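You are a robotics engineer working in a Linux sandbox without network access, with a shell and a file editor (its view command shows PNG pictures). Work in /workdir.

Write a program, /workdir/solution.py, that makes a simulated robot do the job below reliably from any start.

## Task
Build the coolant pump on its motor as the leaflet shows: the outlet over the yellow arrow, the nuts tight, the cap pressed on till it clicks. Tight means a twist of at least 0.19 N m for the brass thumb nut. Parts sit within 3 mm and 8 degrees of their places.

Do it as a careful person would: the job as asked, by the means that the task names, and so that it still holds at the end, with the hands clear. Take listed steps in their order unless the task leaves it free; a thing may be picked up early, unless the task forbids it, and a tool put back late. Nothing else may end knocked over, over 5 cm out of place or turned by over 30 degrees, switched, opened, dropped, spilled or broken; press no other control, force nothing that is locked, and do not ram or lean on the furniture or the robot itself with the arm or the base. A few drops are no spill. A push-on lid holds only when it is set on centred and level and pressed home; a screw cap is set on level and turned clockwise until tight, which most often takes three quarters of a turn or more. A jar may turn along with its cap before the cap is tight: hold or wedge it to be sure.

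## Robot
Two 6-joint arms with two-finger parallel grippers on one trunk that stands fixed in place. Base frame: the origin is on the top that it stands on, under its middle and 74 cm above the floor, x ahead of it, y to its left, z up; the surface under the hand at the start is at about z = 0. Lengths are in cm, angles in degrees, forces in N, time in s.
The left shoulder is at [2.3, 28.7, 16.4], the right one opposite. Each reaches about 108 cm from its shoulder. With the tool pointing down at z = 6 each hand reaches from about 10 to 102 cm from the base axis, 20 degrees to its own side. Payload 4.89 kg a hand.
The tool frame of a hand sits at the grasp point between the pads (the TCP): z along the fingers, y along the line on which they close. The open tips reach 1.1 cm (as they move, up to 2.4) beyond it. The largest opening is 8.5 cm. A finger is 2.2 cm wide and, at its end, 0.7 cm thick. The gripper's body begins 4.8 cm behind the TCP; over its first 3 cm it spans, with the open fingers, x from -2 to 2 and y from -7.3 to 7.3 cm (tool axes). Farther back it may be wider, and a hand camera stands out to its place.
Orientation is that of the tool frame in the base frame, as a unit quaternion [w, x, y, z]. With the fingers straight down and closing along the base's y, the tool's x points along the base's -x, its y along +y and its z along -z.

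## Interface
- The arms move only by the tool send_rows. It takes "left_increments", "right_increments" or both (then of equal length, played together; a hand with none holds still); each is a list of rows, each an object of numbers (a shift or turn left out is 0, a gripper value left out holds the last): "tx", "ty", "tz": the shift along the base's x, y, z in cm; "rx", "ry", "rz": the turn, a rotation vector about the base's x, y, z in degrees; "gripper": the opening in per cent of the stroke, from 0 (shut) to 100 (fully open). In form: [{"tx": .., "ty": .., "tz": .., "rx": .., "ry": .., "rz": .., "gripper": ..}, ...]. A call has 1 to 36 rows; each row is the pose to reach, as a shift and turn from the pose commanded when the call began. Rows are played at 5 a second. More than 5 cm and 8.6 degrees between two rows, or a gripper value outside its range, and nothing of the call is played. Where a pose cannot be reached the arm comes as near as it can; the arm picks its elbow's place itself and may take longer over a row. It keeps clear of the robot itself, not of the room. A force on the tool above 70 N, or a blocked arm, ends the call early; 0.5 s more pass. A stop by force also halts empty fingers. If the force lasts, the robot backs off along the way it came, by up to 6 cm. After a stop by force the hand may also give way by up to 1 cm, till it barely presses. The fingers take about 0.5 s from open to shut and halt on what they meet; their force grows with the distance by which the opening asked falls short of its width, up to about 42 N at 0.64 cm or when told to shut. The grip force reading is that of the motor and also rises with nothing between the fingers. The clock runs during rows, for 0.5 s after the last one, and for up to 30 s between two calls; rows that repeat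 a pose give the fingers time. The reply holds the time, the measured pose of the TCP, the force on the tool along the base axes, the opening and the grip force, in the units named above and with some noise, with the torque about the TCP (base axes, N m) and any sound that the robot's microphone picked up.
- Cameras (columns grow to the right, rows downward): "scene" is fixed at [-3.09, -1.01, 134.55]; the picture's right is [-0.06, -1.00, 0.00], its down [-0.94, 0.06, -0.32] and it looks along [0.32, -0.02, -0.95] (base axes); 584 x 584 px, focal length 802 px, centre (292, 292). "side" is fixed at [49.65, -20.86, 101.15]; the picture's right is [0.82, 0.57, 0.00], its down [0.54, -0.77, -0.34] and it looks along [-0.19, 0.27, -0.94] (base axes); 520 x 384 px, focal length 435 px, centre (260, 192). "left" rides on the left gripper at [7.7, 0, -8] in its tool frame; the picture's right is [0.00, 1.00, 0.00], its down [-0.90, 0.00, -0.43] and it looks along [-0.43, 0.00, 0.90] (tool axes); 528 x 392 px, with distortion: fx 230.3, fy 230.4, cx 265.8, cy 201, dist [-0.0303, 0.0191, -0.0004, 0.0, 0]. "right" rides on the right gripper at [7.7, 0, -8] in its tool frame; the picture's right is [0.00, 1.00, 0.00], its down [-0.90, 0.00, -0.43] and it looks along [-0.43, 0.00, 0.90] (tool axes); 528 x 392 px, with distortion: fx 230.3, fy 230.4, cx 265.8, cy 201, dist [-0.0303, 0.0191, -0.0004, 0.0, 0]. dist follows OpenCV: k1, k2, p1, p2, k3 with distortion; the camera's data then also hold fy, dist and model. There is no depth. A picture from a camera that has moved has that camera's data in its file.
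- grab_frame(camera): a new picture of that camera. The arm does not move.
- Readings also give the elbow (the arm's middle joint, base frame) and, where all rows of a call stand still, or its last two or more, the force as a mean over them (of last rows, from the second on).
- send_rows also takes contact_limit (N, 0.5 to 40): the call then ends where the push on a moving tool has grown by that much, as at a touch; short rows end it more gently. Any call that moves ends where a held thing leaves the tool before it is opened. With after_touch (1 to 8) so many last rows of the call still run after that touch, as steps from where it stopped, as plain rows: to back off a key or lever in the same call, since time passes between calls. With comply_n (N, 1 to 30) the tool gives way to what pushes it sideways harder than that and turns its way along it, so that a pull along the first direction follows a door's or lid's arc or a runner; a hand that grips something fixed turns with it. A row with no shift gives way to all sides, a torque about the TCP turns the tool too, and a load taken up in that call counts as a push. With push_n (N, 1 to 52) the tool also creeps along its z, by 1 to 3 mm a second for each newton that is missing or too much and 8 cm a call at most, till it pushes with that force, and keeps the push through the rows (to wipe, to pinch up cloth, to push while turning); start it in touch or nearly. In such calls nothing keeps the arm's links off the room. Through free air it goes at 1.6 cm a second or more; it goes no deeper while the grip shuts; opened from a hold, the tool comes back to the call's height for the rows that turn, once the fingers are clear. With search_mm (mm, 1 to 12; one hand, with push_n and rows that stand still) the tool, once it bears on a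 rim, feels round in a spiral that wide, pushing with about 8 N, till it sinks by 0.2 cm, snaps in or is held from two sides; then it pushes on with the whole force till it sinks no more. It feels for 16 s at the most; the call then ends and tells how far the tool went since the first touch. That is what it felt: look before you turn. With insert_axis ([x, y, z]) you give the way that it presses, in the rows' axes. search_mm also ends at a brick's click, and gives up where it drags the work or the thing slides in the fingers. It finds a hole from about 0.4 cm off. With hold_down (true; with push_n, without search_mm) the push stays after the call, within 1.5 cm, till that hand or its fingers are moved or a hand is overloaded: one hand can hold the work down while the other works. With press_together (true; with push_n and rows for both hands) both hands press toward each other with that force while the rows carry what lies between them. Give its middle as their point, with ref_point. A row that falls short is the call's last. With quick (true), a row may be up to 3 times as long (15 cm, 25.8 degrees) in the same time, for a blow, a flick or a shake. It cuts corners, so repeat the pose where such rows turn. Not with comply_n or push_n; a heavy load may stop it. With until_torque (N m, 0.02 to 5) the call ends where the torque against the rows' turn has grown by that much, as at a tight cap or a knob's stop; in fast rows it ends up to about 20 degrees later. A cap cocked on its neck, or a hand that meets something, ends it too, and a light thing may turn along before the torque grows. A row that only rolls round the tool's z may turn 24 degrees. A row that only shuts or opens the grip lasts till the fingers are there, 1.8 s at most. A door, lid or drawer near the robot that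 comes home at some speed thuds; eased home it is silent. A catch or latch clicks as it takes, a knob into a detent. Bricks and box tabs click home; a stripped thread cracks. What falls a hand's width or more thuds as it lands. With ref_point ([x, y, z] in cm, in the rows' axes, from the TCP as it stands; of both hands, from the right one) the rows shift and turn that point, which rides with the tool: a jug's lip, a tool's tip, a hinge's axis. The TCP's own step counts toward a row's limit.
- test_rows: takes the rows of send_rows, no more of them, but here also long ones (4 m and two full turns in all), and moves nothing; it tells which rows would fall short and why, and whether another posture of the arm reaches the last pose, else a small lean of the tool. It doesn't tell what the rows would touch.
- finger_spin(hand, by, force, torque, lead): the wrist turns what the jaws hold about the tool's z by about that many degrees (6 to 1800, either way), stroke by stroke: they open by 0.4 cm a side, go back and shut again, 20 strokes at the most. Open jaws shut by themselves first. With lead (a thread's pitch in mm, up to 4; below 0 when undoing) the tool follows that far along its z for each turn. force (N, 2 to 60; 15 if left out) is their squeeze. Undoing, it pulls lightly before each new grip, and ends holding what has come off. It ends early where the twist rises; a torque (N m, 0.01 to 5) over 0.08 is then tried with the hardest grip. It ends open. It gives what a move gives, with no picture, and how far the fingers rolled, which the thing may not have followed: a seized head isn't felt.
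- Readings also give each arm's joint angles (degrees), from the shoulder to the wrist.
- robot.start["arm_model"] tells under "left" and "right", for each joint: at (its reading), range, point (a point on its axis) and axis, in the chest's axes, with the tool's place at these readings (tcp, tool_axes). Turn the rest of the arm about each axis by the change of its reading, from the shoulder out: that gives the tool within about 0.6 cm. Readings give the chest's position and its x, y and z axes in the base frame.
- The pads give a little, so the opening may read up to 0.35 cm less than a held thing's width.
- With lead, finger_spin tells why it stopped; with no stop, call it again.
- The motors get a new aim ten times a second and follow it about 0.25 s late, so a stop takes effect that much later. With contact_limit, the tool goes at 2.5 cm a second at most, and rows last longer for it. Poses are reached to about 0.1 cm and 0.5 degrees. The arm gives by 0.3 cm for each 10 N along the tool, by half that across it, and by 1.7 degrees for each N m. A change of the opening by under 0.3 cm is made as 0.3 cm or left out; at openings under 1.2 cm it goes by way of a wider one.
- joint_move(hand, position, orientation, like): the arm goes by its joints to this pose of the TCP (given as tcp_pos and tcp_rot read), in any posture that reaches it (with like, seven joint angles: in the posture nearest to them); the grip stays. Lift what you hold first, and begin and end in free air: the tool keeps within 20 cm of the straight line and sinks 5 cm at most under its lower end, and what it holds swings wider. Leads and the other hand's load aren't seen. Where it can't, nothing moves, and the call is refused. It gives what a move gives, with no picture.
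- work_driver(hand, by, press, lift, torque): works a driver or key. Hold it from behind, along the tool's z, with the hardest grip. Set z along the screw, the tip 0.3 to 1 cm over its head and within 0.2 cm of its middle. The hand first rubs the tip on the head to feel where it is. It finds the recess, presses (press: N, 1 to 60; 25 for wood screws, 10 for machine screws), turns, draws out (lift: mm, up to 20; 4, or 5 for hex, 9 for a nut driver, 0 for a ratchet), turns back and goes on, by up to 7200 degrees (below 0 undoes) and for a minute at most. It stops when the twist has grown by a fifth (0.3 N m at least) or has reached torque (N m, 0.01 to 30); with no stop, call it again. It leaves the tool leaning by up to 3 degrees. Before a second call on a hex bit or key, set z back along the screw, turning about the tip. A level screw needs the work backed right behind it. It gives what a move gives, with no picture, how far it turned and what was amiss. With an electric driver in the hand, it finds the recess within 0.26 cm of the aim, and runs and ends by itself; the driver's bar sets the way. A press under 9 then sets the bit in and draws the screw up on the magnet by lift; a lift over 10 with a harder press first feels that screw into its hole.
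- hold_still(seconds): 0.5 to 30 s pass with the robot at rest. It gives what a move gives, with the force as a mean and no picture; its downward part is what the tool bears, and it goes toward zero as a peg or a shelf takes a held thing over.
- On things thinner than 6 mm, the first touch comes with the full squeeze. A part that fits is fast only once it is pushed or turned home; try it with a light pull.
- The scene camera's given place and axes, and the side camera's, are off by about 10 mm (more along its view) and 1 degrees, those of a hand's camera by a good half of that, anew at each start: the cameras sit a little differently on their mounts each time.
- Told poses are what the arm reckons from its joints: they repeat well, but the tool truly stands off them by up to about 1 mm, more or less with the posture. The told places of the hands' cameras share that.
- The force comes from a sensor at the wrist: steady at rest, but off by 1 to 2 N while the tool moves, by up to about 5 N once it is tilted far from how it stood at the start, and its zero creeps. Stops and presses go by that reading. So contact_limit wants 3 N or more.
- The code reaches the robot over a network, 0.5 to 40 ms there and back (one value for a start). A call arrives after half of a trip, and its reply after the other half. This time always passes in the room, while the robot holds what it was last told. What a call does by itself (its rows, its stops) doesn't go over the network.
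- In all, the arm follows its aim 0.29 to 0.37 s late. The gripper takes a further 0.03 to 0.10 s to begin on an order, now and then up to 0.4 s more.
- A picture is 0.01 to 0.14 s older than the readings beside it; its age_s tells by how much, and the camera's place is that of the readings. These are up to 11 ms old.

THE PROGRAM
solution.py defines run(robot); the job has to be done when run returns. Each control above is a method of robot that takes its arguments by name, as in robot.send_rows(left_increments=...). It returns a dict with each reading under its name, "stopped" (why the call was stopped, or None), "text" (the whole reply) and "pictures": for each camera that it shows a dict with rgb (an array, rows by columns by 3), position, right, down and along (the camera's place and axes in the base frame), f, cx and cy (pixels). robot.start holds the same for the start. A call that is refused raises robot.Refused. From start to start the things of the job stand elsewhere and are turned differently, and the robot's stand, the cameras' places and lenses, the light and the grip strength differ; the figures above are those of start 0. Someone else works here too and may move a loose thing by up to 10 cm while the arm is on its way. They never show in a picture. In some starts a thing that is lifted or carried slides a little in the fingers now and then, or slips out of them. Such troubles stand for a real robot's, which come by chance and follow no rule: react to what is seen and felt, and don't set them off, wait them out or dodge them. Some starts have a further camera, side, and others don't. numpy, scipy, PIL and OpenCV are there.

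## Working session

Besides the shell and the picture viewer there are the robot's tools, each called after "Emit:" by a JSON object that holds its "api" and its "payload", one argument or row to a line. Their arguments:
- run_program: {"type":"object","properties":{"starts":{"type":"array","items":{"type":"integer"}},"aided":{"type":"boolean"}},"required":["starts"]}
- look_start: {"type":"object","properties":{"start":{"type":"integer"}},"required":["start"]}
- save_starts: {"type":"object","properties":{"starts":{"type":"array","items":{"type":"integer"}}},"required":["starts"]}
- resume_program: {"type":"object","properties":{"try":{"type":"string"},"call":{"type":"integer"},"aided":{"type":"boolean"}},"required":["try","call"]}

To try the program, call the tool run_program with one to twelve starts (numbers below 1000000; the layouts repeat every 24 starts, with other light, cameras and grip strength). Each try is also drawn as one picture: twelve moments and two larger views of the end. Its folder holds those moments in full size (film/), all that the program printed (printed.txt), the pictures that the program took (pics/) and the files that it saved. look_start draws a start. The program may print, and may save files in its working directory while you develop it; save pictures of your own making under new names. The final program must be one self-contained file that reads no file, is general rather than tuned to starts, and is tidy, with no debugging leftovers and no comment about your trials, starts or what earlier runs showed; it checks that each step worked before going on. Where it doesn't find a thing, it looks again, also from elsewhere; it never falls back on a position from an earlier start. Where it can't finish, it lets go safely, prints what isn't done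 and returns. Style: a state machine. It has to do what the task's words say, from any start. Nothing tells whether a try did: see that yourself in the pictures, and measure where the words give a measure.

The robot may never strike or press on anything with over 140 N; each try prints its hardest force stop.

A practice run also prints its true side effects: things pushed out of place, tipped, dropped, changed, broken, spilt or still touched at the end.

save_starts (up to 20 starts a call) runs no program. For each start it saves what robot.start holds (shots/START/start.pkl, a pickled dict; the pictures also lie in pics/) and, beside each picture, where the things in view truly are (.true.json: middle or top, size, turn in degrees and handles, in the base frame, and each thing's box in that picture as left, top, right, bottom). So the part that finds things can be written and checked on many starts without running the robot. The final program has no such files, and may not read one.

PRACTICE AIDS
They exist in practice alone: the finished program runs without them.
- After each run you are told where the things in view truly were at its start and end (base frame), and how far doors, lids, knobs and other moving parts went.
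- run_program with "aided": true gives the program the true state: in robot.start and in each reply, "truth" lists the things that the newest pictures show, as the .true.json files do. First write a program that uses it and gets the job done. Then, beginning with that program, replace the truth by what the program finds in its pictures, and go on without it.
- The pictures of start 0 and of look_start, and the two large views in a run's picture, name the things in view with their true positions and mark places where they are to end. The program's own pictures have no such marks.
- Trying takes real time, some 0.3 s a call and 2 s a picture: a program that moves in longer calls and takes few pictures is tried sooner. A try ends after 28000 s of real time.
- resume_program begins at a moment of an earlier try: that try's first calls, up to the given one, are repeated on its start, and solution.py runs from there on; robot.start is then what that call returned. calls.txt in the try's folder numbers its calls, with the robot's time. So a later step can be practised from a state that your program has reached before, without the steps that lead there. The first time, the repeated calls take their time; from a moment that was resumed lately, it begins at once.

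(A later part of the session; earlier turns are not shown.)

```bash
cd /workdir; cat src/e_finding.py src/f_table.py
```

```text
# ---------------------------------------------------------------- finding and measuring

class Pattern:
    """The edges and colours of a shape that rests at some tilt, as they show from above."""

    def __init__(self, shape, tilt):
        self.thing = thing = resting(shape, tilt)
        eye = thing.local(1e4 * UP)
        self.round = shape.round and tilt % 180 == 0
        if tilt:
            points, ways = shape.outline(eye)
        else:
            points, ways = shape.rims[~shape.hides(shape.rims[:, 0], eye)].transpose(1, 0, 2)
        points, ways = thing.point(points), (ways @ thing.rot.T)[:, :2] @ [1, 1j]
        spots, colours = shape.swatches(eye)
        spots = thing.point(spots)
        if tilt:
            points[:, 2], spots[:, 2] = (np.round(p[:, 2] / 0.4) * 0.4 for p in (points, spots))
        self.edges = [(point, way / abs(way)) for point, way in zip(points, ways) if abs(way) > 0.5]
        self.spots = {colour: spots[colours == colour] for colour in set(colours)}
        self.radius = norm(thing.hull()[:, :2], axis=1).max()
        self.halo = [polar(self.radius + 1.1, angle, spots[0, 2])
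                     for angle in range(0, 360, 18) if shape.lone]


class Plan:
    """Views laid over each other as seen from above, to search them for shapes."""

    def __init__(self, views, low, high, step, screens=()):
        self.views, self.step, self.maps = views, step, {}
        self.grid = np.stack(np.meshgrid(*(np.arange(a, b, step) for a, b in zip(low, high)),
                                         [0.], indexing='ij'), -1)[:, :, 0]
        self.free = []
        for view in views:
            mask = view.robot_mask.astype(np.uint8)
            for points in screens:
                view.paint(mask, points)
            self.free.append(np.float32(mask == 0))

    def fuse(self, z, make):
        """Mean over the views of what make(view, warp) gives at a height."""
        total, count = 0, 0
        for view, free in zip(self.views, self.free):
            pixels = np.float32(view.project(self.grid + z * UP))

            def warp(image):
                return cv2.remap(image, pixels, None, cv2.INTER_LINEAR, None, cv2.BORDER_REPLICATE)
            weight = warp(free) * view.inside(pixels)
            total, count = total + weight * make(view, warp), count + weight
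        return total / np.maximum(count, min(1.6, len(self.views)))

    def layer(self, z, colour=None):
        """A colour's share, or the edges' direction as a doubled complex angle."""
        def direction(view, warp):
            dx, dy = np.gradient(cv2.GaussianBlur(warp(view.logs), (0, 0), 0.6), axis=(0, 1))
            parts = np.dstack([(dx * dx - dy * dy).mean(-1), (2 * dx * dy).mean(-1),
                               (dx * dx + dy * dy).mean(-1)])
            parts = cv2.GaussianBlur(parts, (0, 0), 0.7)
            return (parts[..., 0] + 1j * parts[..., 1]) / (parts[..., 2] + 0.022 ** 2)

        key = round(z, 1), colour
        if key not in self.maps:
            layer = self.fuse(key[0], (lambda v, warp: warp(v.share(colour))) if colour else direction)
            self.maps[key] = np.pad(layer, int(14 / self.step))
        return self.maps[key]

    def scores(self, pattern, z, yaw, window):
        """For each cell of a window: how well edges and colours fit a pattern lying there."""
        rot, pad = turn('z', yaw), int(14 / self.step)

        def under(point, colour=None):
            i, j = np.rint((rot @ point)[:2] / self.step).astype(int) + pad
            return self.layer(z + point[2], colour)[i:, j:][window]

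        def mean(points, colour):
            return sum(under(point, colour) for point in points) / max(len(points), 1)

        edges = sum((under(point) * -complex(way * complex(*rot[:2, 0])) ** -2).real
                    for point, way in pattern.edges) / len(pattern.edges)
        colours = np.mean([mean(points, colour) - mean(pattern.halo, colour)
                           for colour, points in pattern.spots.items()], 0)
        return np.sqrt(np.maximum(edges, 0) * np.maximum(colours, 0))

    def search(self, shape, z=0., count=1, taken=(), tilt=0):
        """The best places of a shape, apart from each other and from things already taken."""
        pattern = Pattern(shape, tilt)
        whole = tuple(slice(0, n) for n in self.grid.shape[:2])
        yaws = [0] if pattern.round else range(0, 360, 10)
        score = reduce(np.maximum, (self.scores(pattern, z, yaw, whole) for yaw in yaws))
        for thing in taken:
            apart = Solid(thing.hull()).distance(self.grid + (thing.pos[2] + 0.6) * UP)
            score[apart < 0.9 * shape.tubes[0][2]] = 0
        found = []
        for _ in range(count):
            i, j = np.unravel_index(score.argmax(), score.shape)
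            window = slice(max(i - 3, 0), i + 4), slice(max(j - 3, 0), j + 4)
            cells = self.grid[window]
            window = tuple(slice(s.start, s.start + n) for s, n in zip(window, cells.shape))
            yaws = [0] if pattern.round else range(0, 360, 3)
            near = np.array([self.scores(pattern, z, yaw, window) for yaw in yaws])
            k, a, b = np.unravel_index(near.argmax(), near.shape)
            if score[i, j] > 0:
                found.append((near.max(), pattern.thing.carried(cells[a, b] + z * UP,
                                                                turn('z', yaws[k]))))
            score[norm(self.grid - self.grid[i, j], axis=-1) < 1.7 * pattern.radius] = 0
        return found


def trace(thing, view, window, screens):
    """Looks across a thing's outline for edges.

    Gives the points, how each one's move shows across its edge, how many pixels away the edge
    lies, and the edge's strength from 0 to 1.
    """
    points, ways = thing.shape.outline(thing.local(view.eye))
    points, ways = thing.point(points), ways @ thing.rot.T
    seen = view.sees(points, screens)
    points, ways = points[seen], ways[seen]
    pixels = view.project(points)
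    slopes = (view.project(points[:, None] + 0.01 * np.eye(3)) - pixels[:, None]) / 0.01
    along = np.einsum('ni,nij->nj', ways, slopes)
    along /= norm(along, axis=1, keepdims=True) + 1e-9
    across = along[:, ::-1] * [-1, 1]
    steps = np.arange(-window - 0.75, window + 0.76, 0.25)
    probes = (pixels[:, None, None] + across[:, None, None] * steps[:, None, None]
              + along[:, None, None] * np.array([[-1], [0], [1]]))
    profile = np.stack([ndimage.map_coordinates(view.smooth[..., c], probes.T[::-1], order=1,
                                                mode='nearest').T.mean(-1) for c in range(3)], -1)
    rise = norm(profile[:, 4:] - profile[:, :-4], axis=-1)
    before, peak, after, steps = rise[:, :-2], rise[:, 1:-1], rise[:, 2:], steps[3:-3]
    merit = ((peak >= before) & (peak > after)) * peak * np.exp(-(steps / window) ** 2)
    best = np.arange(len(points)), merit.argmax(1)
    offset = steps[best[1]] + 0.125 * np.clip(
        (before - after)[best] / np.minimum((before - 2 * peak + after)[best], -1e-6), -1, 1)
    strength = np.clip((peak[best] - 4) / 12, 0, 1) * (merit[best] > 0)
    return points, np.einsum('nij,nj->ni', slopes, across), offset, strength


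SLIDING, TUMBLING = np.array([[1, 1, 0, 0, 0, 10], [0.5, 0.5, 0.4, 10, 10, 10]])
NARROW, WIDE = (3, 2, 1.5, 1.25), (4, 2.5, 1.5, 1.25)       # pixels searched, round by round


def fit(things, views, freedom=SLIDING, windows=NARROW, screens=(), mount_freedom=None):
    """Moves things until their outlines lie on the edges in the views.

    freedom tells how far each may be off along and about the base's axes; with mount_freedom the
    cameras are corrected too. Returns, per thing, the share of its outline that was confirmed.
    """
    mounts = list(dict.fromkeys(view.mount for view in views)) if mount_freedom is not None else []
    spread = np.concatenate([freedom] * len(things) + [mount_freedom] * len(mounts))
    moved = np.zeros(len(spread))
    for window in windows:
        blocks, offsets, strengths, owners = [], [], [], []
        for (k, thing), view in itertools.product(enumerate(things), views):
            points, slopes, offset, strength = trace(
                thing, view, window, [other for other in screens if other is not thing])
            block = np.zeros((len(points), len(things) + len(mounts), 6))
            block[:, k] = np.c_[slopes, np.radians(np.cross(points - thing.pos, slopes))]
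            if mounts:
                block[:, len(things) + mounts.index(view.mount)] = -np.c_[
                    slopes @ view.rot, np.radians(np.cross(points - view.eye, slopes)) @ view.axes]
            blocks.append(block.reshape(len(points), len(spread)) * spread)
            offsets.append(offset)
            strengths.append(strength)
            owners.append(np.full(len(points), k))
        rows, offsets, strengths, owners = map(np.concatenate, (blocks, offsets, strengths, owners))
        step, miss = np.zeros(len(spread)), offsets
        for scale in (window, window / 2, 0.5, 0.4):
            weighted = rows.T * strengths / (1 + (miss / scale) ** 2)
            step = np.linalg.solve(weighted @ rows + np.eye(len(spread)), weighted @ offsets - moved)
            miss = offsets - rows @ step
        moved += step
        changes = (step * spread).reshape(-1, 6)
        for thing, change in zip(things, changes):
            thing.pos, thing.rot = thing.pos + change[:3], spin(change[3:]) @ thing.rot
        for mount, change in zip(mounts, changes[len(things):]):
            mount.error = mount.error + change
    confirmed = strengths * (np.abs(miss) < 0.6)
    return [confirmed[owners == k].sum() / max((owners == k).sum(), 25) for k in range(len(things))]


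def evidence(thing, views, screens):
    """Counts the points of an outline that lie on edges, less a part of those that do not."""
    traces = (trace(thing, view, 1.25, screens) for view in views)
    return sum((strength * (np.abs(offset) < 0.6) - 0.25).sum() for *_, offset, strength in traces)


def colour_match(thing, view, screens=()):
    """How well the picture has the thing's colours where they would be, from 0 to 1."""
    points, colours = thing.shape.swatches(thing.local(view.eye))
    points = thing.point(points)
    seen = view.sees(points, screens)
    pixels = view.project(points).round().astype(int)
    shares = [view.share(colour)[tuple(pixels[seen & (colours == colour)].T[::-1])]
              for colour in set(colours)]
    return sum(map(np.sum, shares)) / max(seen.sum(), 2)


def confirm(thing, view, screens=(), **options):
    """Fits a thing to a view. Returns the share of its outline found, or 0 if it is not there."""
    share, = fit([thing], [view], screens=screens, **options)
    return share * (share > 0.6 or share > 0.25 and colour_match(thing, view, screens) > 0.3)


# ---------------------------------------------------------------- what stands on the table

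LOOSE, HELD, PLACED, FITTED, SNUG, FAST = range(6)


@dataclass(eq=False)
class Part:
    """A part of the pump. The heights are those of its foot."""
    name: str
    shape: Shape
    width: float            # of the place where the fingers take it
    tip: float              # how far over its foot the finger tips are then
    entry: float            # where it meets the pump on its way down
    release: float          # where it is let go
    seat: np.ndarray        # where it comes to rest, in the motor's frame
    home: tuple = None      # its place on the parts board, if it has one
    thing: Thing = None     # where it is, while it is loose
    stage: int = LOOSE      # FITTED: seen in its place; SNUG: run down; FAST: tight or clicked home
    doubtful: bool = False  # it may have been knocked over or dropped since it was last seen
    rounds: int = 0         # how often it has been tightened
    tried: list = field(default_factory=list)       # hand and tool pose of each grip so far
    misses: list = field(default_factory=list)      # places where it seemed to be, but was not


def pump_parts():
    """The parts in the order of the leaflet."""
    nuts = [Part(f'thumb nut {k + 1}', NUT, 2.43, 0.6, 17.8, 16.75, at_height(stud, 16.7))
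            for k, stud in enumerate(STUDS)]
    return [Part('rear casing', REAR, 5.7, 3.05, 12.5, 9.55, 9.55 * UP),
            Part('spindle', SPINDLE, 0.8, 4.4, 13.7, 9.9, 9.9 * UP, (-4, 0, 0.6)),
            Part('lower thrust ring', RING, 1.82, 0.02, 15.5, 14.3, 10.65 * UP, (0.5, 2.1, 1.4)),
            Part('impeller', IMPELLER, 4.17, 1.6, 15.5, 12.15, 11.2 * UP),
            Part('upper thrust ring', RING, 1.82, 0.02, 15.5, 14.3, 14.2 * UP, (0.5, -2.1, 1.4)),
            Part('seal', SEAL, 0.55, -0.1, 14.2, 14.2, 13.1 * UP, (7, 0, 1.4)),
            Part('front casing', FRONT, 2.15, 2.8, 17.8, 13.5, 13.5 * UP),
            *nuts,
            Part('strainer', STRAINER, 2.1, 1.4, 18.1, 16.85, 16.8 * UP),
            Part('cap', CAP, 2.72, 0.9, 18.9, 17.55, 17.4 * UP)]


class Table:
    """What is known of the things on the table; it keeps the cell's obstacles up to date."""
    AREA = (-14, -62), (74, 62)
    MOUNT_FREEDOM = np.array([0.3, 0.3, 0.5, 0.3, 0.3, 0.3])

    def __init__(self, cell):
        self.cell = cell
        self.parts = pump_parts()
        self.nuts = [part for part in self.parts if part.shape is NUT]
        self.pump = self.board = self.sheet = None
        self.first_views = []
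        cell.solids['leaflet'] = [Solid(corners((35, 95), (-40, 50), (0, 27)))]

    def things(self, but=None):
        every = [self.pump, self.board] + [part.thing for part in self.parts]
        return [thing for thing in every if thing and thing is not but]

    def wanted(self):
        return [part for part in self.parts if part.stage == LOOSE and not part.thing]

    def missing(self):
        return ['motor'] * (not self.pump) + [part.name for part in self.wanted()]

    def pump_shape(self):
        return assembly([(MOTOR, 0 * UP)] + [(part.shape, part.seat) for part in self.parts
                                             if part.stage >= FITTED])

    def floor(self, thing, margin=0.):
        """Height of what a loose thing lies on: the table or the board."""
        return BOARD_TOP * any(solid.distance(at_height(thing.middle, 0.2)[None])[0] < margin
                               for solid in self.cell.solids['board'])

    def update(self):
        """Renews the obstacles."""
        solids = self.cell.solids
        for part in self.parts:
            solids[part.name] = [Solid(part.thing.hull())] if part.thing else []
        for name, hulls in (('board', [corners((-11, 11), (-4, 4), (0, BOARD_TOP))]),
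                            ('holders', HOLDERS)):
            solids[name] = [Solid(self.board.point(hull)) for hull in hulls if self.board]
        if self.pump:
            hull = self.pump.hull()
            solids['pump'] = [Solid(points) for points in (
                hull[hull[:, 2] < 9], hull[hull[:, 2] > 8], self.pump.point(TERMINAL_BOX))]
            for nut in self.nuts:
                solids['stud of ' + nut.name] = [Solid(drum(
                    self.pump.point(nut.seat), 1.2 if nut.stage >= PLACED else 0.3, 12.5, 17.9))]

    def find(self, plan, shape, z=0., count=1):
        """Things of a shape that are not known yet, the clearest first."""
        found = plan.search(shape, z, count, self.things())
        return [thing for score, thing in found if score > (0.6 if shape is REAR else 0.33)]

    def find_fallen(self, plan, part):
        """The likeliest place of a part, however it lies.

        A place counts for less if it looked the same at the start, or has been tried in vain.
        """
        def merit(score, thing):
            thing.pos = thing.pos + self.floor(thing) * UP
            now, = fit([thing], plan.views, TUMBLING, WIDE, self.things())
            before, = fit([replace(thing)], self.first_views, TUMBLING / 10, (1.5,), self.things())
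            misses = sum(norm((thing.middle - place)[:2]) < 3 for place in part.misses)
            self.dbg.append((score * (now - 0.6 * before) * 0.3 ** misses, f'{thing.middle[0]:.0f},{thing.middle[1]:.0f}/{thing.tilt:.0f}:{score:.2f}*({now:.2f}-{before:.2f})'.replace('0.', '.')))
            return score * (now - 0.6 * before) * 0.3 ** misses

        self.dbg = []
        found = [(merit(score, thing), thing) for tilt in part.shape.rests
                 for score, thing in plan.search(part.shape, 0., 4, self.things(but=self.board), tilt)]
        d = sorted(self.dbg)[::-1]; xy = lambda s: np.array(eval(s.split('/')[0])); d = d[:1] + [x for x in d if norm(xy(x[1]) - xy(d[0][1])) > 2.5][:1]
        self.dbg = ' '.join(f'{m:.2f} {s}' for m, s in d)
        best, thing = max(found, key=lambda hit: hit[0], default=(0, None))
        return thing if best > 0.1 else None

    def read(self, views, low, high, mount_freedom=None):
        """Searches part of the table for whatever is missing."""
        def plan(*screens):
            return Plan(views, low, high, 0.25, [*screens] + ([self.pump.hull()] if self.pump else []))

        known = self.things()
        if not self.pump:
            self.pump = next(iter(self.find(plan(self.sheet.points), self.pump_shape())), None)
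        layout, wanted = plan(self.sheet.points), self.wanted()
        if not self.board:
            self.board = next(iter(self.find(layout, BOARD)), None)
            wanted = [part for part in wanted if not part.home]
        brass = [part for part in wanted if part.shape in (NUT, STRAINER) and not part.doubtful]
        for part in sorted(wanted, key=lambda part: -part.shape.radius):
            if part not in brass and not part.doubtful:
                part.thing = next(iter(self.find(layout, part.shape)), None)
        found = [thing for thing in self.things() if thing not in known]
        if found:
            fit(found, views, screens=self.things(), mount_freedom=mount_freedom)
        if brass:
            self.sort_brass(brass, plan(self.sheet.points), views)
        layout = plan()
        for part in wanted:
            if part.doubtful:
                part.thing = self.find_fallen(layout, part)
            if part.thing:
                part.home = None
        self.place_board_parts()

    def sort_brass(self, parts, plan, views):
        """Nuts and strainer look alike from afar; their outlines tell them apart."""
        options = []
        for shape in (NUT, STRAINER):
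            for thing in self.find(plan, shape, count=len(parts) + 2):
                options.append((fit([thing], views, screens=self.things())[0], thing))
        places = []
        for share, thing in sorted(options, key=lambda option: -option[0]):
            if share > 0.35 and all(norm(thing.pos - place) > 2.2 for place in places):
                places.append(thing.pos)
                part = next((p for p in parts if p.shape is thing.shape and not p.thing), None)
                if part:
                    part.thing = thing

    def survey(self, views):
        """Calibrates the cameras on views of the whole table, and finds the things in them."""
        first = not self.sheet
        if first:
            self.sheet, wall = find_leaflet(calibrate(views))
            self.cell.solids['leaflet'], self.first_views = [self.sheet, wall], views
        self.read(views, *self.AREA, self.MOUNT_FREEDOM if first else None)

    def review(self, views, centre):
        """Forgets the things round a place that the views do not show, and searches for them."""
        def stays(thing):
            return thing and (norm((thing.pos - centre)[:2]) > 14 or any(
                self.measure(thing, view) for view in views))

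        self.pump, self.board = (thing if stays(thing) else None for thing in (self.pump, self.board))
        for part in self.parts:
            if part.home and not self.board or not stays(part.thing):
                part.thing = None
        self.read(views, centre[:2] - 28, centre[:2] + 28)

    def identify(self, part, views):
        """Finds out from close views how a part lies. Returns whether it is there at all."""
        guess, screens = part.thing, self.things(but=part.thing)
        taken = [thing for thing in screens if thing is not self.board]
        plan = Plan(views, guess.middle[:2] - 6, guess.middle[:2] + 6, 0.15)
        floors = (0, BOARD_TOP, RAIL_TOP) if self.floor(guess, 2) else (0,)
        trials = [guess] + [
            thing.turned(yaw) for floor, tilt in itertools.product(floors, part.shape.rests)
            for _, thing in plan.search(part.shape, floor, 1, taken, tilt)
            for yaw in range(0, 360 if tilt % 180 else 1, 45)]

        def fitted(trial, freedom, weight):
            thing = replace(trial)
            share, = fit([thing], views, freedom, WIDE, screens)
            credible = (share > 0.3 and thing.hull()[:, 2].min() > self.floor(thing, -1) - 0.3
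                        and np.mean([colour_match(thing, view, screens) for view in views]) > 0.3)
            return credible, weight * evidence(thing, views, screens), thing

        options = sorted((fitted(trial, SLIDING, 1) for trial in trials), key=lambda o: -o[1])
        options += [fitted(thing, TUMBLING, 0.7) for *_, thing in options[:4]]
        self.dbg = ' '.join(f'{t.tilt:.0f}/{heading(t.rot[:,2]):.0f}/{t.hull()[:, 2].min():.1f}:{e:.0f}' for c, e, t in sorted(options, key=lambda o: -o[1])[:3] if c)
        credible, _, best = max(options, key=lambda option: option[:2])
        part.thing = best if credible else None
        part.home = None
        if part.thing:
            part.doubtful = False
        else:
            part.misses.append(guess.middle)
        self.update()
        return bool(part.thing)

    def place_board_parts(self):
        for part in self.parts:
            if part.home and self.board:
                part.thing = Thing(part.shape, self.board.point(np.array(part.home)), self.board.rot)
        self.update()

    def measure(self, thing, view, span=0., screens=()):
        """Finds a thing where it was taken to be, or within a span of that, in a close view."""
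        screens = self.things(but=thing) + list(screens)
        trials = [replace(thing)]
        if span and thing.tilt < 20:
            span += thing.shape.radius
            plan = Plan([view], thing.pos[:2] - span, thing.pos[:2] + span, 0.15)
            trials += [found for _, found in plan.search(thing.shape, thing.pos[2])]
        shares = [confirm(trial, view, screens, windows=WIDE) for trial in trials]
        if not any(shares):
            return False
        best = trials[np.argmax(shares)]
        thing.pos, thing.rot = best.pos, best.rot
        self.update()
        return True
```

```bash
cd /workdir; sed -n 1,345p src/g_job.py
```

```text
# ---------------------------------------------------------------- the job

def over_floor(pos, rot, width, floor):
    """A tool pose, raised as far as is needed to keep the finger tips off a floor."""
    lowest = floor + 0.1 + 1.1 * abs(rot[2, 0]) - finger_reach(width) * rot[2, 2]
    return at_height(pos, max(pos[2], lowest)), rot


def in_hand(thing, pose):
    """A thing in the frame of the tool that grips it; a round one shares the tool's y."""
    held = thing.seen_from(*pose)
    if thing.shape.round:
        held.rot = held.rot @ turn('z', heading(held.rot[1]) - 90)
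    return held


class Job:
    """The state machine. Each state is a method that returns the next one."""
    OUTLOOKS = ((30, 9, 0), (30, 9, 65), (24, 14, 120), (24, 14, -70), (14, 13, -165))
    HOVER = 20.             # height of a part's foot as it comes over the pump
    KNURL = 2.              # from the TCP to the middle of a nut that is being turned
    PATIENCE, MOST_STATES = 8, 300

    def __init__(self, robot):
        self.cell = Cell(robot)
        self.table = Table(self.cell)
        self.hand = self.cell.hands[0]
        self.part = self.held = self.source = self.holder = self.anchor = None
        self.calibrated = set()
        self.surveys = self.setbacks = self.slips = 0

    def run(self, state=None):
        state = state or self.survey
        for _ in range(self.MOST_STATES):
            try:
                state = state()
            except Setback as setback:
                print(f'Setback: {setback}.')
                self.setbacks += 1
                state = self.recover
            if not state:
                return
            if self.setbacks > self.PATIENCE:
                break
        self.give_up()

    # ------------------------------------------------------------ helpers

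    def use(self, hand):
        """Makes room for a hand by parking the other."""
        hand.other.park()
        self.hand = hand

    def room(self, hand, poses, width, ignore=()):
        """Least clearance of a hand in some poses while the other is parked."""
        joints = [hand.arm.solve(*pose) for pose in poses]
        if any(posture is None for posture in joints):
            return -np.inf
        return self.cell.clearance(hand, np.array(joints), width, ignore, hand.other.parked()).min()

    def roll_needed(self, hand, pose):
        return abs(hand.arm.solve(*pose)[5] - hand.joints[5])

    def sight_pump(self, screens=(), view=None):
        """Measures the pump from where the hand is."""
        view = view or self.hand.look()
        if not any(self.table.measure(self.table.pump, view, span, screens) for span in (0, 4)):
            raise Setback('the pump is not where it was')
        return view

    def views_from(self, poses, width=STROKE):
        """Yields the views from those of the poses that the hand can get to."""
        for pose in poses:
            if self.hand.reaches(pose, 1.5):
                self.hand.travel(*pose, width=None if self.hand.shut else width)
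                yield self.hand.look()

    def come_over_pump(self, width, yaws=range(0, 360, 30)):
        """Brings a hand upright over the pump, the one at work if it can."""
        poses = [(at_height(self.table.pump.pos, self.HOVER + 4), pointing(yaw)) for yaw in yaws]
        for hand in (self.hand, self.hand.other):
            clear = [pose for pose in poses if self.room(
                hand, [pose, (pose[0] - 4 * UP, pose[1])], width, ('pump',)) > 0]
            if clear:
                self.use(hand)
                return hand.travel(*min(clear, key=lambda pose: self.roll_needed(hand, pose)), width)
        raise Setback('no hand gets over the pump')

    def refine_camera(self):
        """Corrects the camera's mount on close views of the pump from all round."""
        pump = self.table.pump
        poses = [(pump.pos + (23.5 + 4 * (k % 2)) * UP, pointing(pump.yaw + 72 * k)) for k in range(5)]
        views = [self.sight_pump(view=view) for view in self.views_from(poses, 5)]
        if views:
            fit([pump], views, mount_freedom=np.array([0.1, 0.1, 0.15, 0.15, 0.15, 0.15]))
        self.calibrated.add(self.hand)

    def withdraw(self):
        """Lifts the hand clear of the table and of the pump."""
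        hand, pump = self.hand, self.table.pump
        near = pump and norm((hand.aim[0] - pump.pos)[:2]) < 9
        if hand.aim[0][2] < (self.HOVER + 3 if near else 10):
            hand.line(at_height(hand.aim[0], self.HOVER + 3.2 if near else 10.5), step=2)

    def release(self, stage):
        """Opens the fingers a little and leaves the part."""
        hand, part = self.hand, self.part
        hand.load, self.held, part.stage = hand.load[:0], None, stage
        hand.set_width(max(hand.width + 0.8, 1.3))
        self.withdraw()

    def advance(self, part, stage):
        part.stage, self.setbacks = stage, 0
        self.table.pump.shape = self.table.pump_shape()
        self.table.update()

    # ------------------------------------------------------------ finding and choosing

    def survey(self):
        """Looks over the whole table with both hands, from other places each time."""
        shift, veer = polar(6 * bool(self.surveys), 180 + 100 * self.surveys), 35 * self.surveys
        self.surveys += 1
        if not self.table.sheet:
            for hand in self.cell.hands:
                hand.line(at_height(hand.aim[0], max(hand.aim[0][2], 40)))
        worker, views = self.hand, []
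        for hand in self.cell.hands:
            self.use(hand)
            views += self.views_from([(np.array([x, hand.side * y, 40.]) + shift,
                                       pointing(hand.side * yaw + veer))
                                      for x, y, yaw in self.OUTLOOKS])
        if self.held:
            self.use(worker)
        self.table.survey(views)
        for part in self.table.wanted():
            part.doubtful = True
        if self.table.missing():
            raise Setback(f'not found: {", ".join(self.table.missing())}')
        return self.choose

    def search(self):
        """Looks round the place where the hand is for things that have moved."""
        centre, yaw = at_height(self.hand.aim[0], 28), heading(-self.hand.aim[1][:, 0])
        views = list(self.views_from([(centre, pointing(yaw + 90 * k)) for k in range(4)]))
        if views:
            self.table.review(views, centre)
        return self.choose

    def examine(self):
        """Looks closely, from all round, at a part that may have fallen over."""
        part = self.part

        def outlooks(hand):
            yaw = heading(-hand.aim[1][:, 0])
            sides = [[(at_height(part.thing.middle, z), pointing(yaw + 90 * k)) for z in (11, 18, 25)]
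                     for k in range(4)]
            return [pose for side in sides for pose in itertools.islice(
                (pose for pose in side if self.room(hand, [pose], STROKE) > 1.6), 1)]

        self.use(max(self.cell.hands, key=lambda hand: sum(
            11 / pos[2] for pos, _ in outlooks(hand)) + 1.2 * (hand is self.hand)))
        views = list(self.views_from(outlooks(self.hand)))
        if not views or not self.table.identify(part, views):
            raise Setback(f'the {part.name} is not made out')
        return self.choose

    def choose(self):
        table = self.table
        if table.missing():
            return self.survey
        self.part = part = next((part for part in table.parts if part.stage < FITTED),
                                table.parts[-1])
        least = min(nut.stage for nut in table.nuts)
        if part.shape is STRAINER and least < FAST:
            return self.run_down if least < SNUG else self.tighten
        if part.stage == LOOSE:
            return self.examine if part.doubtful else (
                self.set_out if part.thing.tilt > 20 else self.pick)
        return {HELD: self.place, PLACED: self.check, FITTED: self.press_cap,
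                FAST: self.finish}[part.stage]

    # ------------------------------------------------------------ taking and placing

    def grips(self, part):
        """Widths and tool poses that take a part which stands upright, or nearly so."""
        thing, floor = part.thing, self.table.floor(part.thing)
        yaws = (0, 180) if part.shape is SEAL and part.home else range(0, 360, 15)
        sides = (-2.63, 2.63) if part.shape is SEAL else (0,)
        for pitch, yaw, side in itertools.product(range(-48, 49, 12), yaws, sides):
            rot = thing.rot @ pointing(yaw, pitch)
            pos = thing.point(polar(side, yaw + 90, part.tip)) - finger_reach(part.width) * rot[:, 2]
            yield part.width, over_floor(pos, rot, part.width, floor)

    def placings(self, hand, part, held):
        """Tool poses that hold a part at its release, with their clearance."""
        pump = self.table.pump
        for yaw in (0,) if part.shape is FRONT else range(0, 360, 15):
            pos, rot = held.tool_for(pump.point(at_height(part.seat, part.release)),
                                     turn('z', pump.yaw + yaw))
            above = pos + (self.HOVER - part.release) * UP, rot
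            yield self.room(hand, [(pos, rot), above], part.width + 1, ('pump',)), (pos, rot)

    def rate_grips(self, part, grips):
        """Merit, hand, width and pose for those of some grips that a hand can make."""
        ignore = ('finger tips', part.name, self.table.floor(part.thing) and 'board',
                  part.home and 'holders')
        screens, options = POST + self.cell.solids['pump'], []
        for hand, (width, (pos, rot)) in itertools.product(self.cell.hands, grips):
            room = self.room(hand, [(pos, rot), (pos + 6 * UP, rot)], width + 1.4, ignore)
            if room > -1.5:
                eyes = [pos + rot @ hand.mount.place + rise * UP for rise in (0, 6)]
                hidden = np.mean([np.any([solid.hides(part.thing.hull(), eye) for solid in screens], 0)
                                  for eye in eyes])
                repeats = sum(who is hand and norm(where - pos) < 3 and norm(between(how, rot)) < 30
                              for who, where, how in part.tried)
                merit = ((min(room, 2) if room > 0 else 8 * room - 12) - (180 - slant(rot)) / 15
                         - 4 * hidden - 6 * repeats + 0.5 * (hand is self.hand)
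                         - self.roll_needed(hand, (pos, rot)) / 1000)
                options.append((merit, hand, width, (pos, rot)))
        return sorted(options, key=lambda option: -option[0])

    def pick(self):
        """Takes a part with the best grip that can also put it in its place."""
        part = self.part
        for _, hand, width, pose in self.rate_grips(part, self.grips(part)):
            if any(room > 0.2 for room, _ in self.placings(hand, part, in_hand(part.thing, pose))):
                self.take(hand, width, *pose)
                part.stage = HELD
                return self.place
        return self.set_out

    def take(self, hand, width, pos, rot):
        """Grips the part with the tool at this pose, corrected by what it sees, and lifts it."""
        part, table = self.part, self.table
        offset, opening, floor = pos - part.thing.middle, width + 1.4, table.floor(part.thing)
        part.tried.append((hand, pos, rot))
        self.use(hand)
        if hand not in self.calibrated:
            self.refine_camera()
        hand.travel(at_height(pos, max(10.5, pos[2] + 4.5)), rot, opening)
        view, part.doubtful = hand.look(), True
        if part.home and table.measure(table.board, view):
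            table.place_board_parts()
        if not table.measure(part.thing, view, 0 if part.home else 2.5):
            raise Setback(f'the {part.name} is not where it was')
        hand.line(at_height(part.thing.middle + offset, hand.aim[0][2]))
        hand.line(part.thing.middle + offset, step=0.5, contact_limit=8)
        if hand.pose[0][2] > pos[2] + 0.3:
            raise Setback(f'the fingers met something at the {part.name}')
        if not table.measure(part.thing, hand.look()) and part.thing.tilt < 20:
            raise Setback(f'the {part.name} is not between the fingers')
        if norm(part.thing.middle + offset - hand.pose[0]) > 0.08:
            hand.settle(part.thing.middle + offset)
        if pos[2] < over_floor(pos - UP, rot, width, floor)[0][2] + 0.02:
            hand.lower(pos[2] - 0.4, 4)
            hand.line(hand.pose[0] + (finger_reach(width) - finger_reach(opening) + 0.05) * UP)
        hand.set_width(0)
        if abs(hand.width - width) > 0.2:
            if not part.home:
                part.misses.append(part.thing.middle)
                part.thing = None
            raise Setback(f'the {part.name} is not gripped as planned')
        self.held = in_hand(part.thing, hand.pose)
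        aside = self.held.waist[1]
        self.held.pos[1] += np.sign(aside) * 2.535 * (part.shape is SEAL) - aside
        part.thing, part.home, self.source = None, None, hand.aim
        table.update()
        hand.load = np.array([[*self.held.middle, np.hypot(part.shape.radius, part.shape.height / 2)]])
        hand.rise(5, step=1.5)

    def sight_load(self, view):
        """Measures how the part lies in the fingers."""
        thing = self.held.carried(view.tcp, view.rot)
        share, = fit([thing], [view], np.array([0.2, 0.2, 0.02, 1, 1, 2]))
        if share < 0.22:
            raise Setback(f'the {self.part.name} is not in the fingers')
        self.held = thing.seen_from(view.tcp, view.rot)

    def place(self):
        part, hand, pump = self.part, self.hand, self.table.pump
        self.sight_load(hand.look())
        load, hand.load = hand.load, hand.load[:0]
        _, (pos, rot) = max(self.placings(hand, part, self.held), key=lambda option: (
            min(option[0], 1) - (option[0] > 0 and self.roll_needed(hand, option[1]) / 2000)))
        hand.load = load
        yaw = self.held.carried(pos, rot).yaw - pump.yaw

        def tool_at(z):
            return self.held.tool_for(pump.point(at_height(part.seat, z)), turn('z', pump.yaw + yaw))

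        hand.travel(*tool_at(self.HOVER))
        self.cell.clicked = False
        for z in (part.entry + 0.8, part.entry + 0.4):
            self.sight_load(self.sight_pump([self.held.carried(*hand.pose)]))
            pos, rot = tool_at(z)
            hand.line(at_height(pos, hand.aim[0][2]), rot)
            if hand.line(pos, step=0.5, contact_limit=6):
                raise Setback(f'the {part.name} met something over the pump')
        self.insert(tool_at(part.entry + 0.4)[0], tool_at(part.release)[0][2])
        self.release(PLACED)
        return self.check

    def insert(self, start, depth):
        """Lowers the held part to a depth; where it catches, tries a little to each side."""
        hand = self.hand
        for k, radius in enumerate([0] + [0.07] * 4 + [0.14] * 6):
            hand.settle(start + polar(radius, heading(hand.aim[1][:, 1]) + 90 + 137.5 * k))
            height = np.inf
            while hand.pose[0][2] < height - 0.1:
                height = hand.pose[0][2]
                hand.lower(depth - 0.05)
                if hand.pose[0][2] < depth + 0.15:
                    return
                hand.line(hand.pose[0] + 0.03 * UP)
            hand.line(at_height(hand.aim[0], start[2]), step=1)
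        raise Setback(f'the {self.part.name} does not go in')

    def inspect(self, part, freedom):
        """Measures a part on the pump, from other sides if need be, in the motor's frame."""
        pump = self.table.pump
        for attempt in range(4):
            if attempt or norm(self.hand.aim[0] - pump.point(at_height(part.seat, 23))) > 4:
                yaw = heading(-self.hand.aim[1][:, 0]) + 90 * bool(attempt)
                self.come_over_pump(5, yaw + np.arange(0, 181, 30))
            view = self.sight_pump([Thing(part.shape, pump.point(part.seat), pump.rot)])
            thing = Thing(part.shape, pump.point(part.seat), pump.rot)
            if confirm(thing, view, [pump], freedom=freedom):
                return thing.seen_from(pump.pos, pump.rot)
        part.stage = LOOSE
        raise Setback(f'the {part.name} is not on the pump')

    def centre_seal(self, attempt):
        """Strokes a seal that hangs on the casing's rim into its place, with both fingers."""
        pump = self.table.pump
        self.come_over_pump(7, pump.yaw + 60 * attempt + np.array([0, 180]))
        hand = self.hand
        self.sight_pump()
        hand.settle(at_height(pump.pos, 17.5))
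        if not hand.lower(13.2 + finger_reach(5.7)):
            hand.set_width(5.65)
            hand.set_width(7)
        self.withdraw()
```

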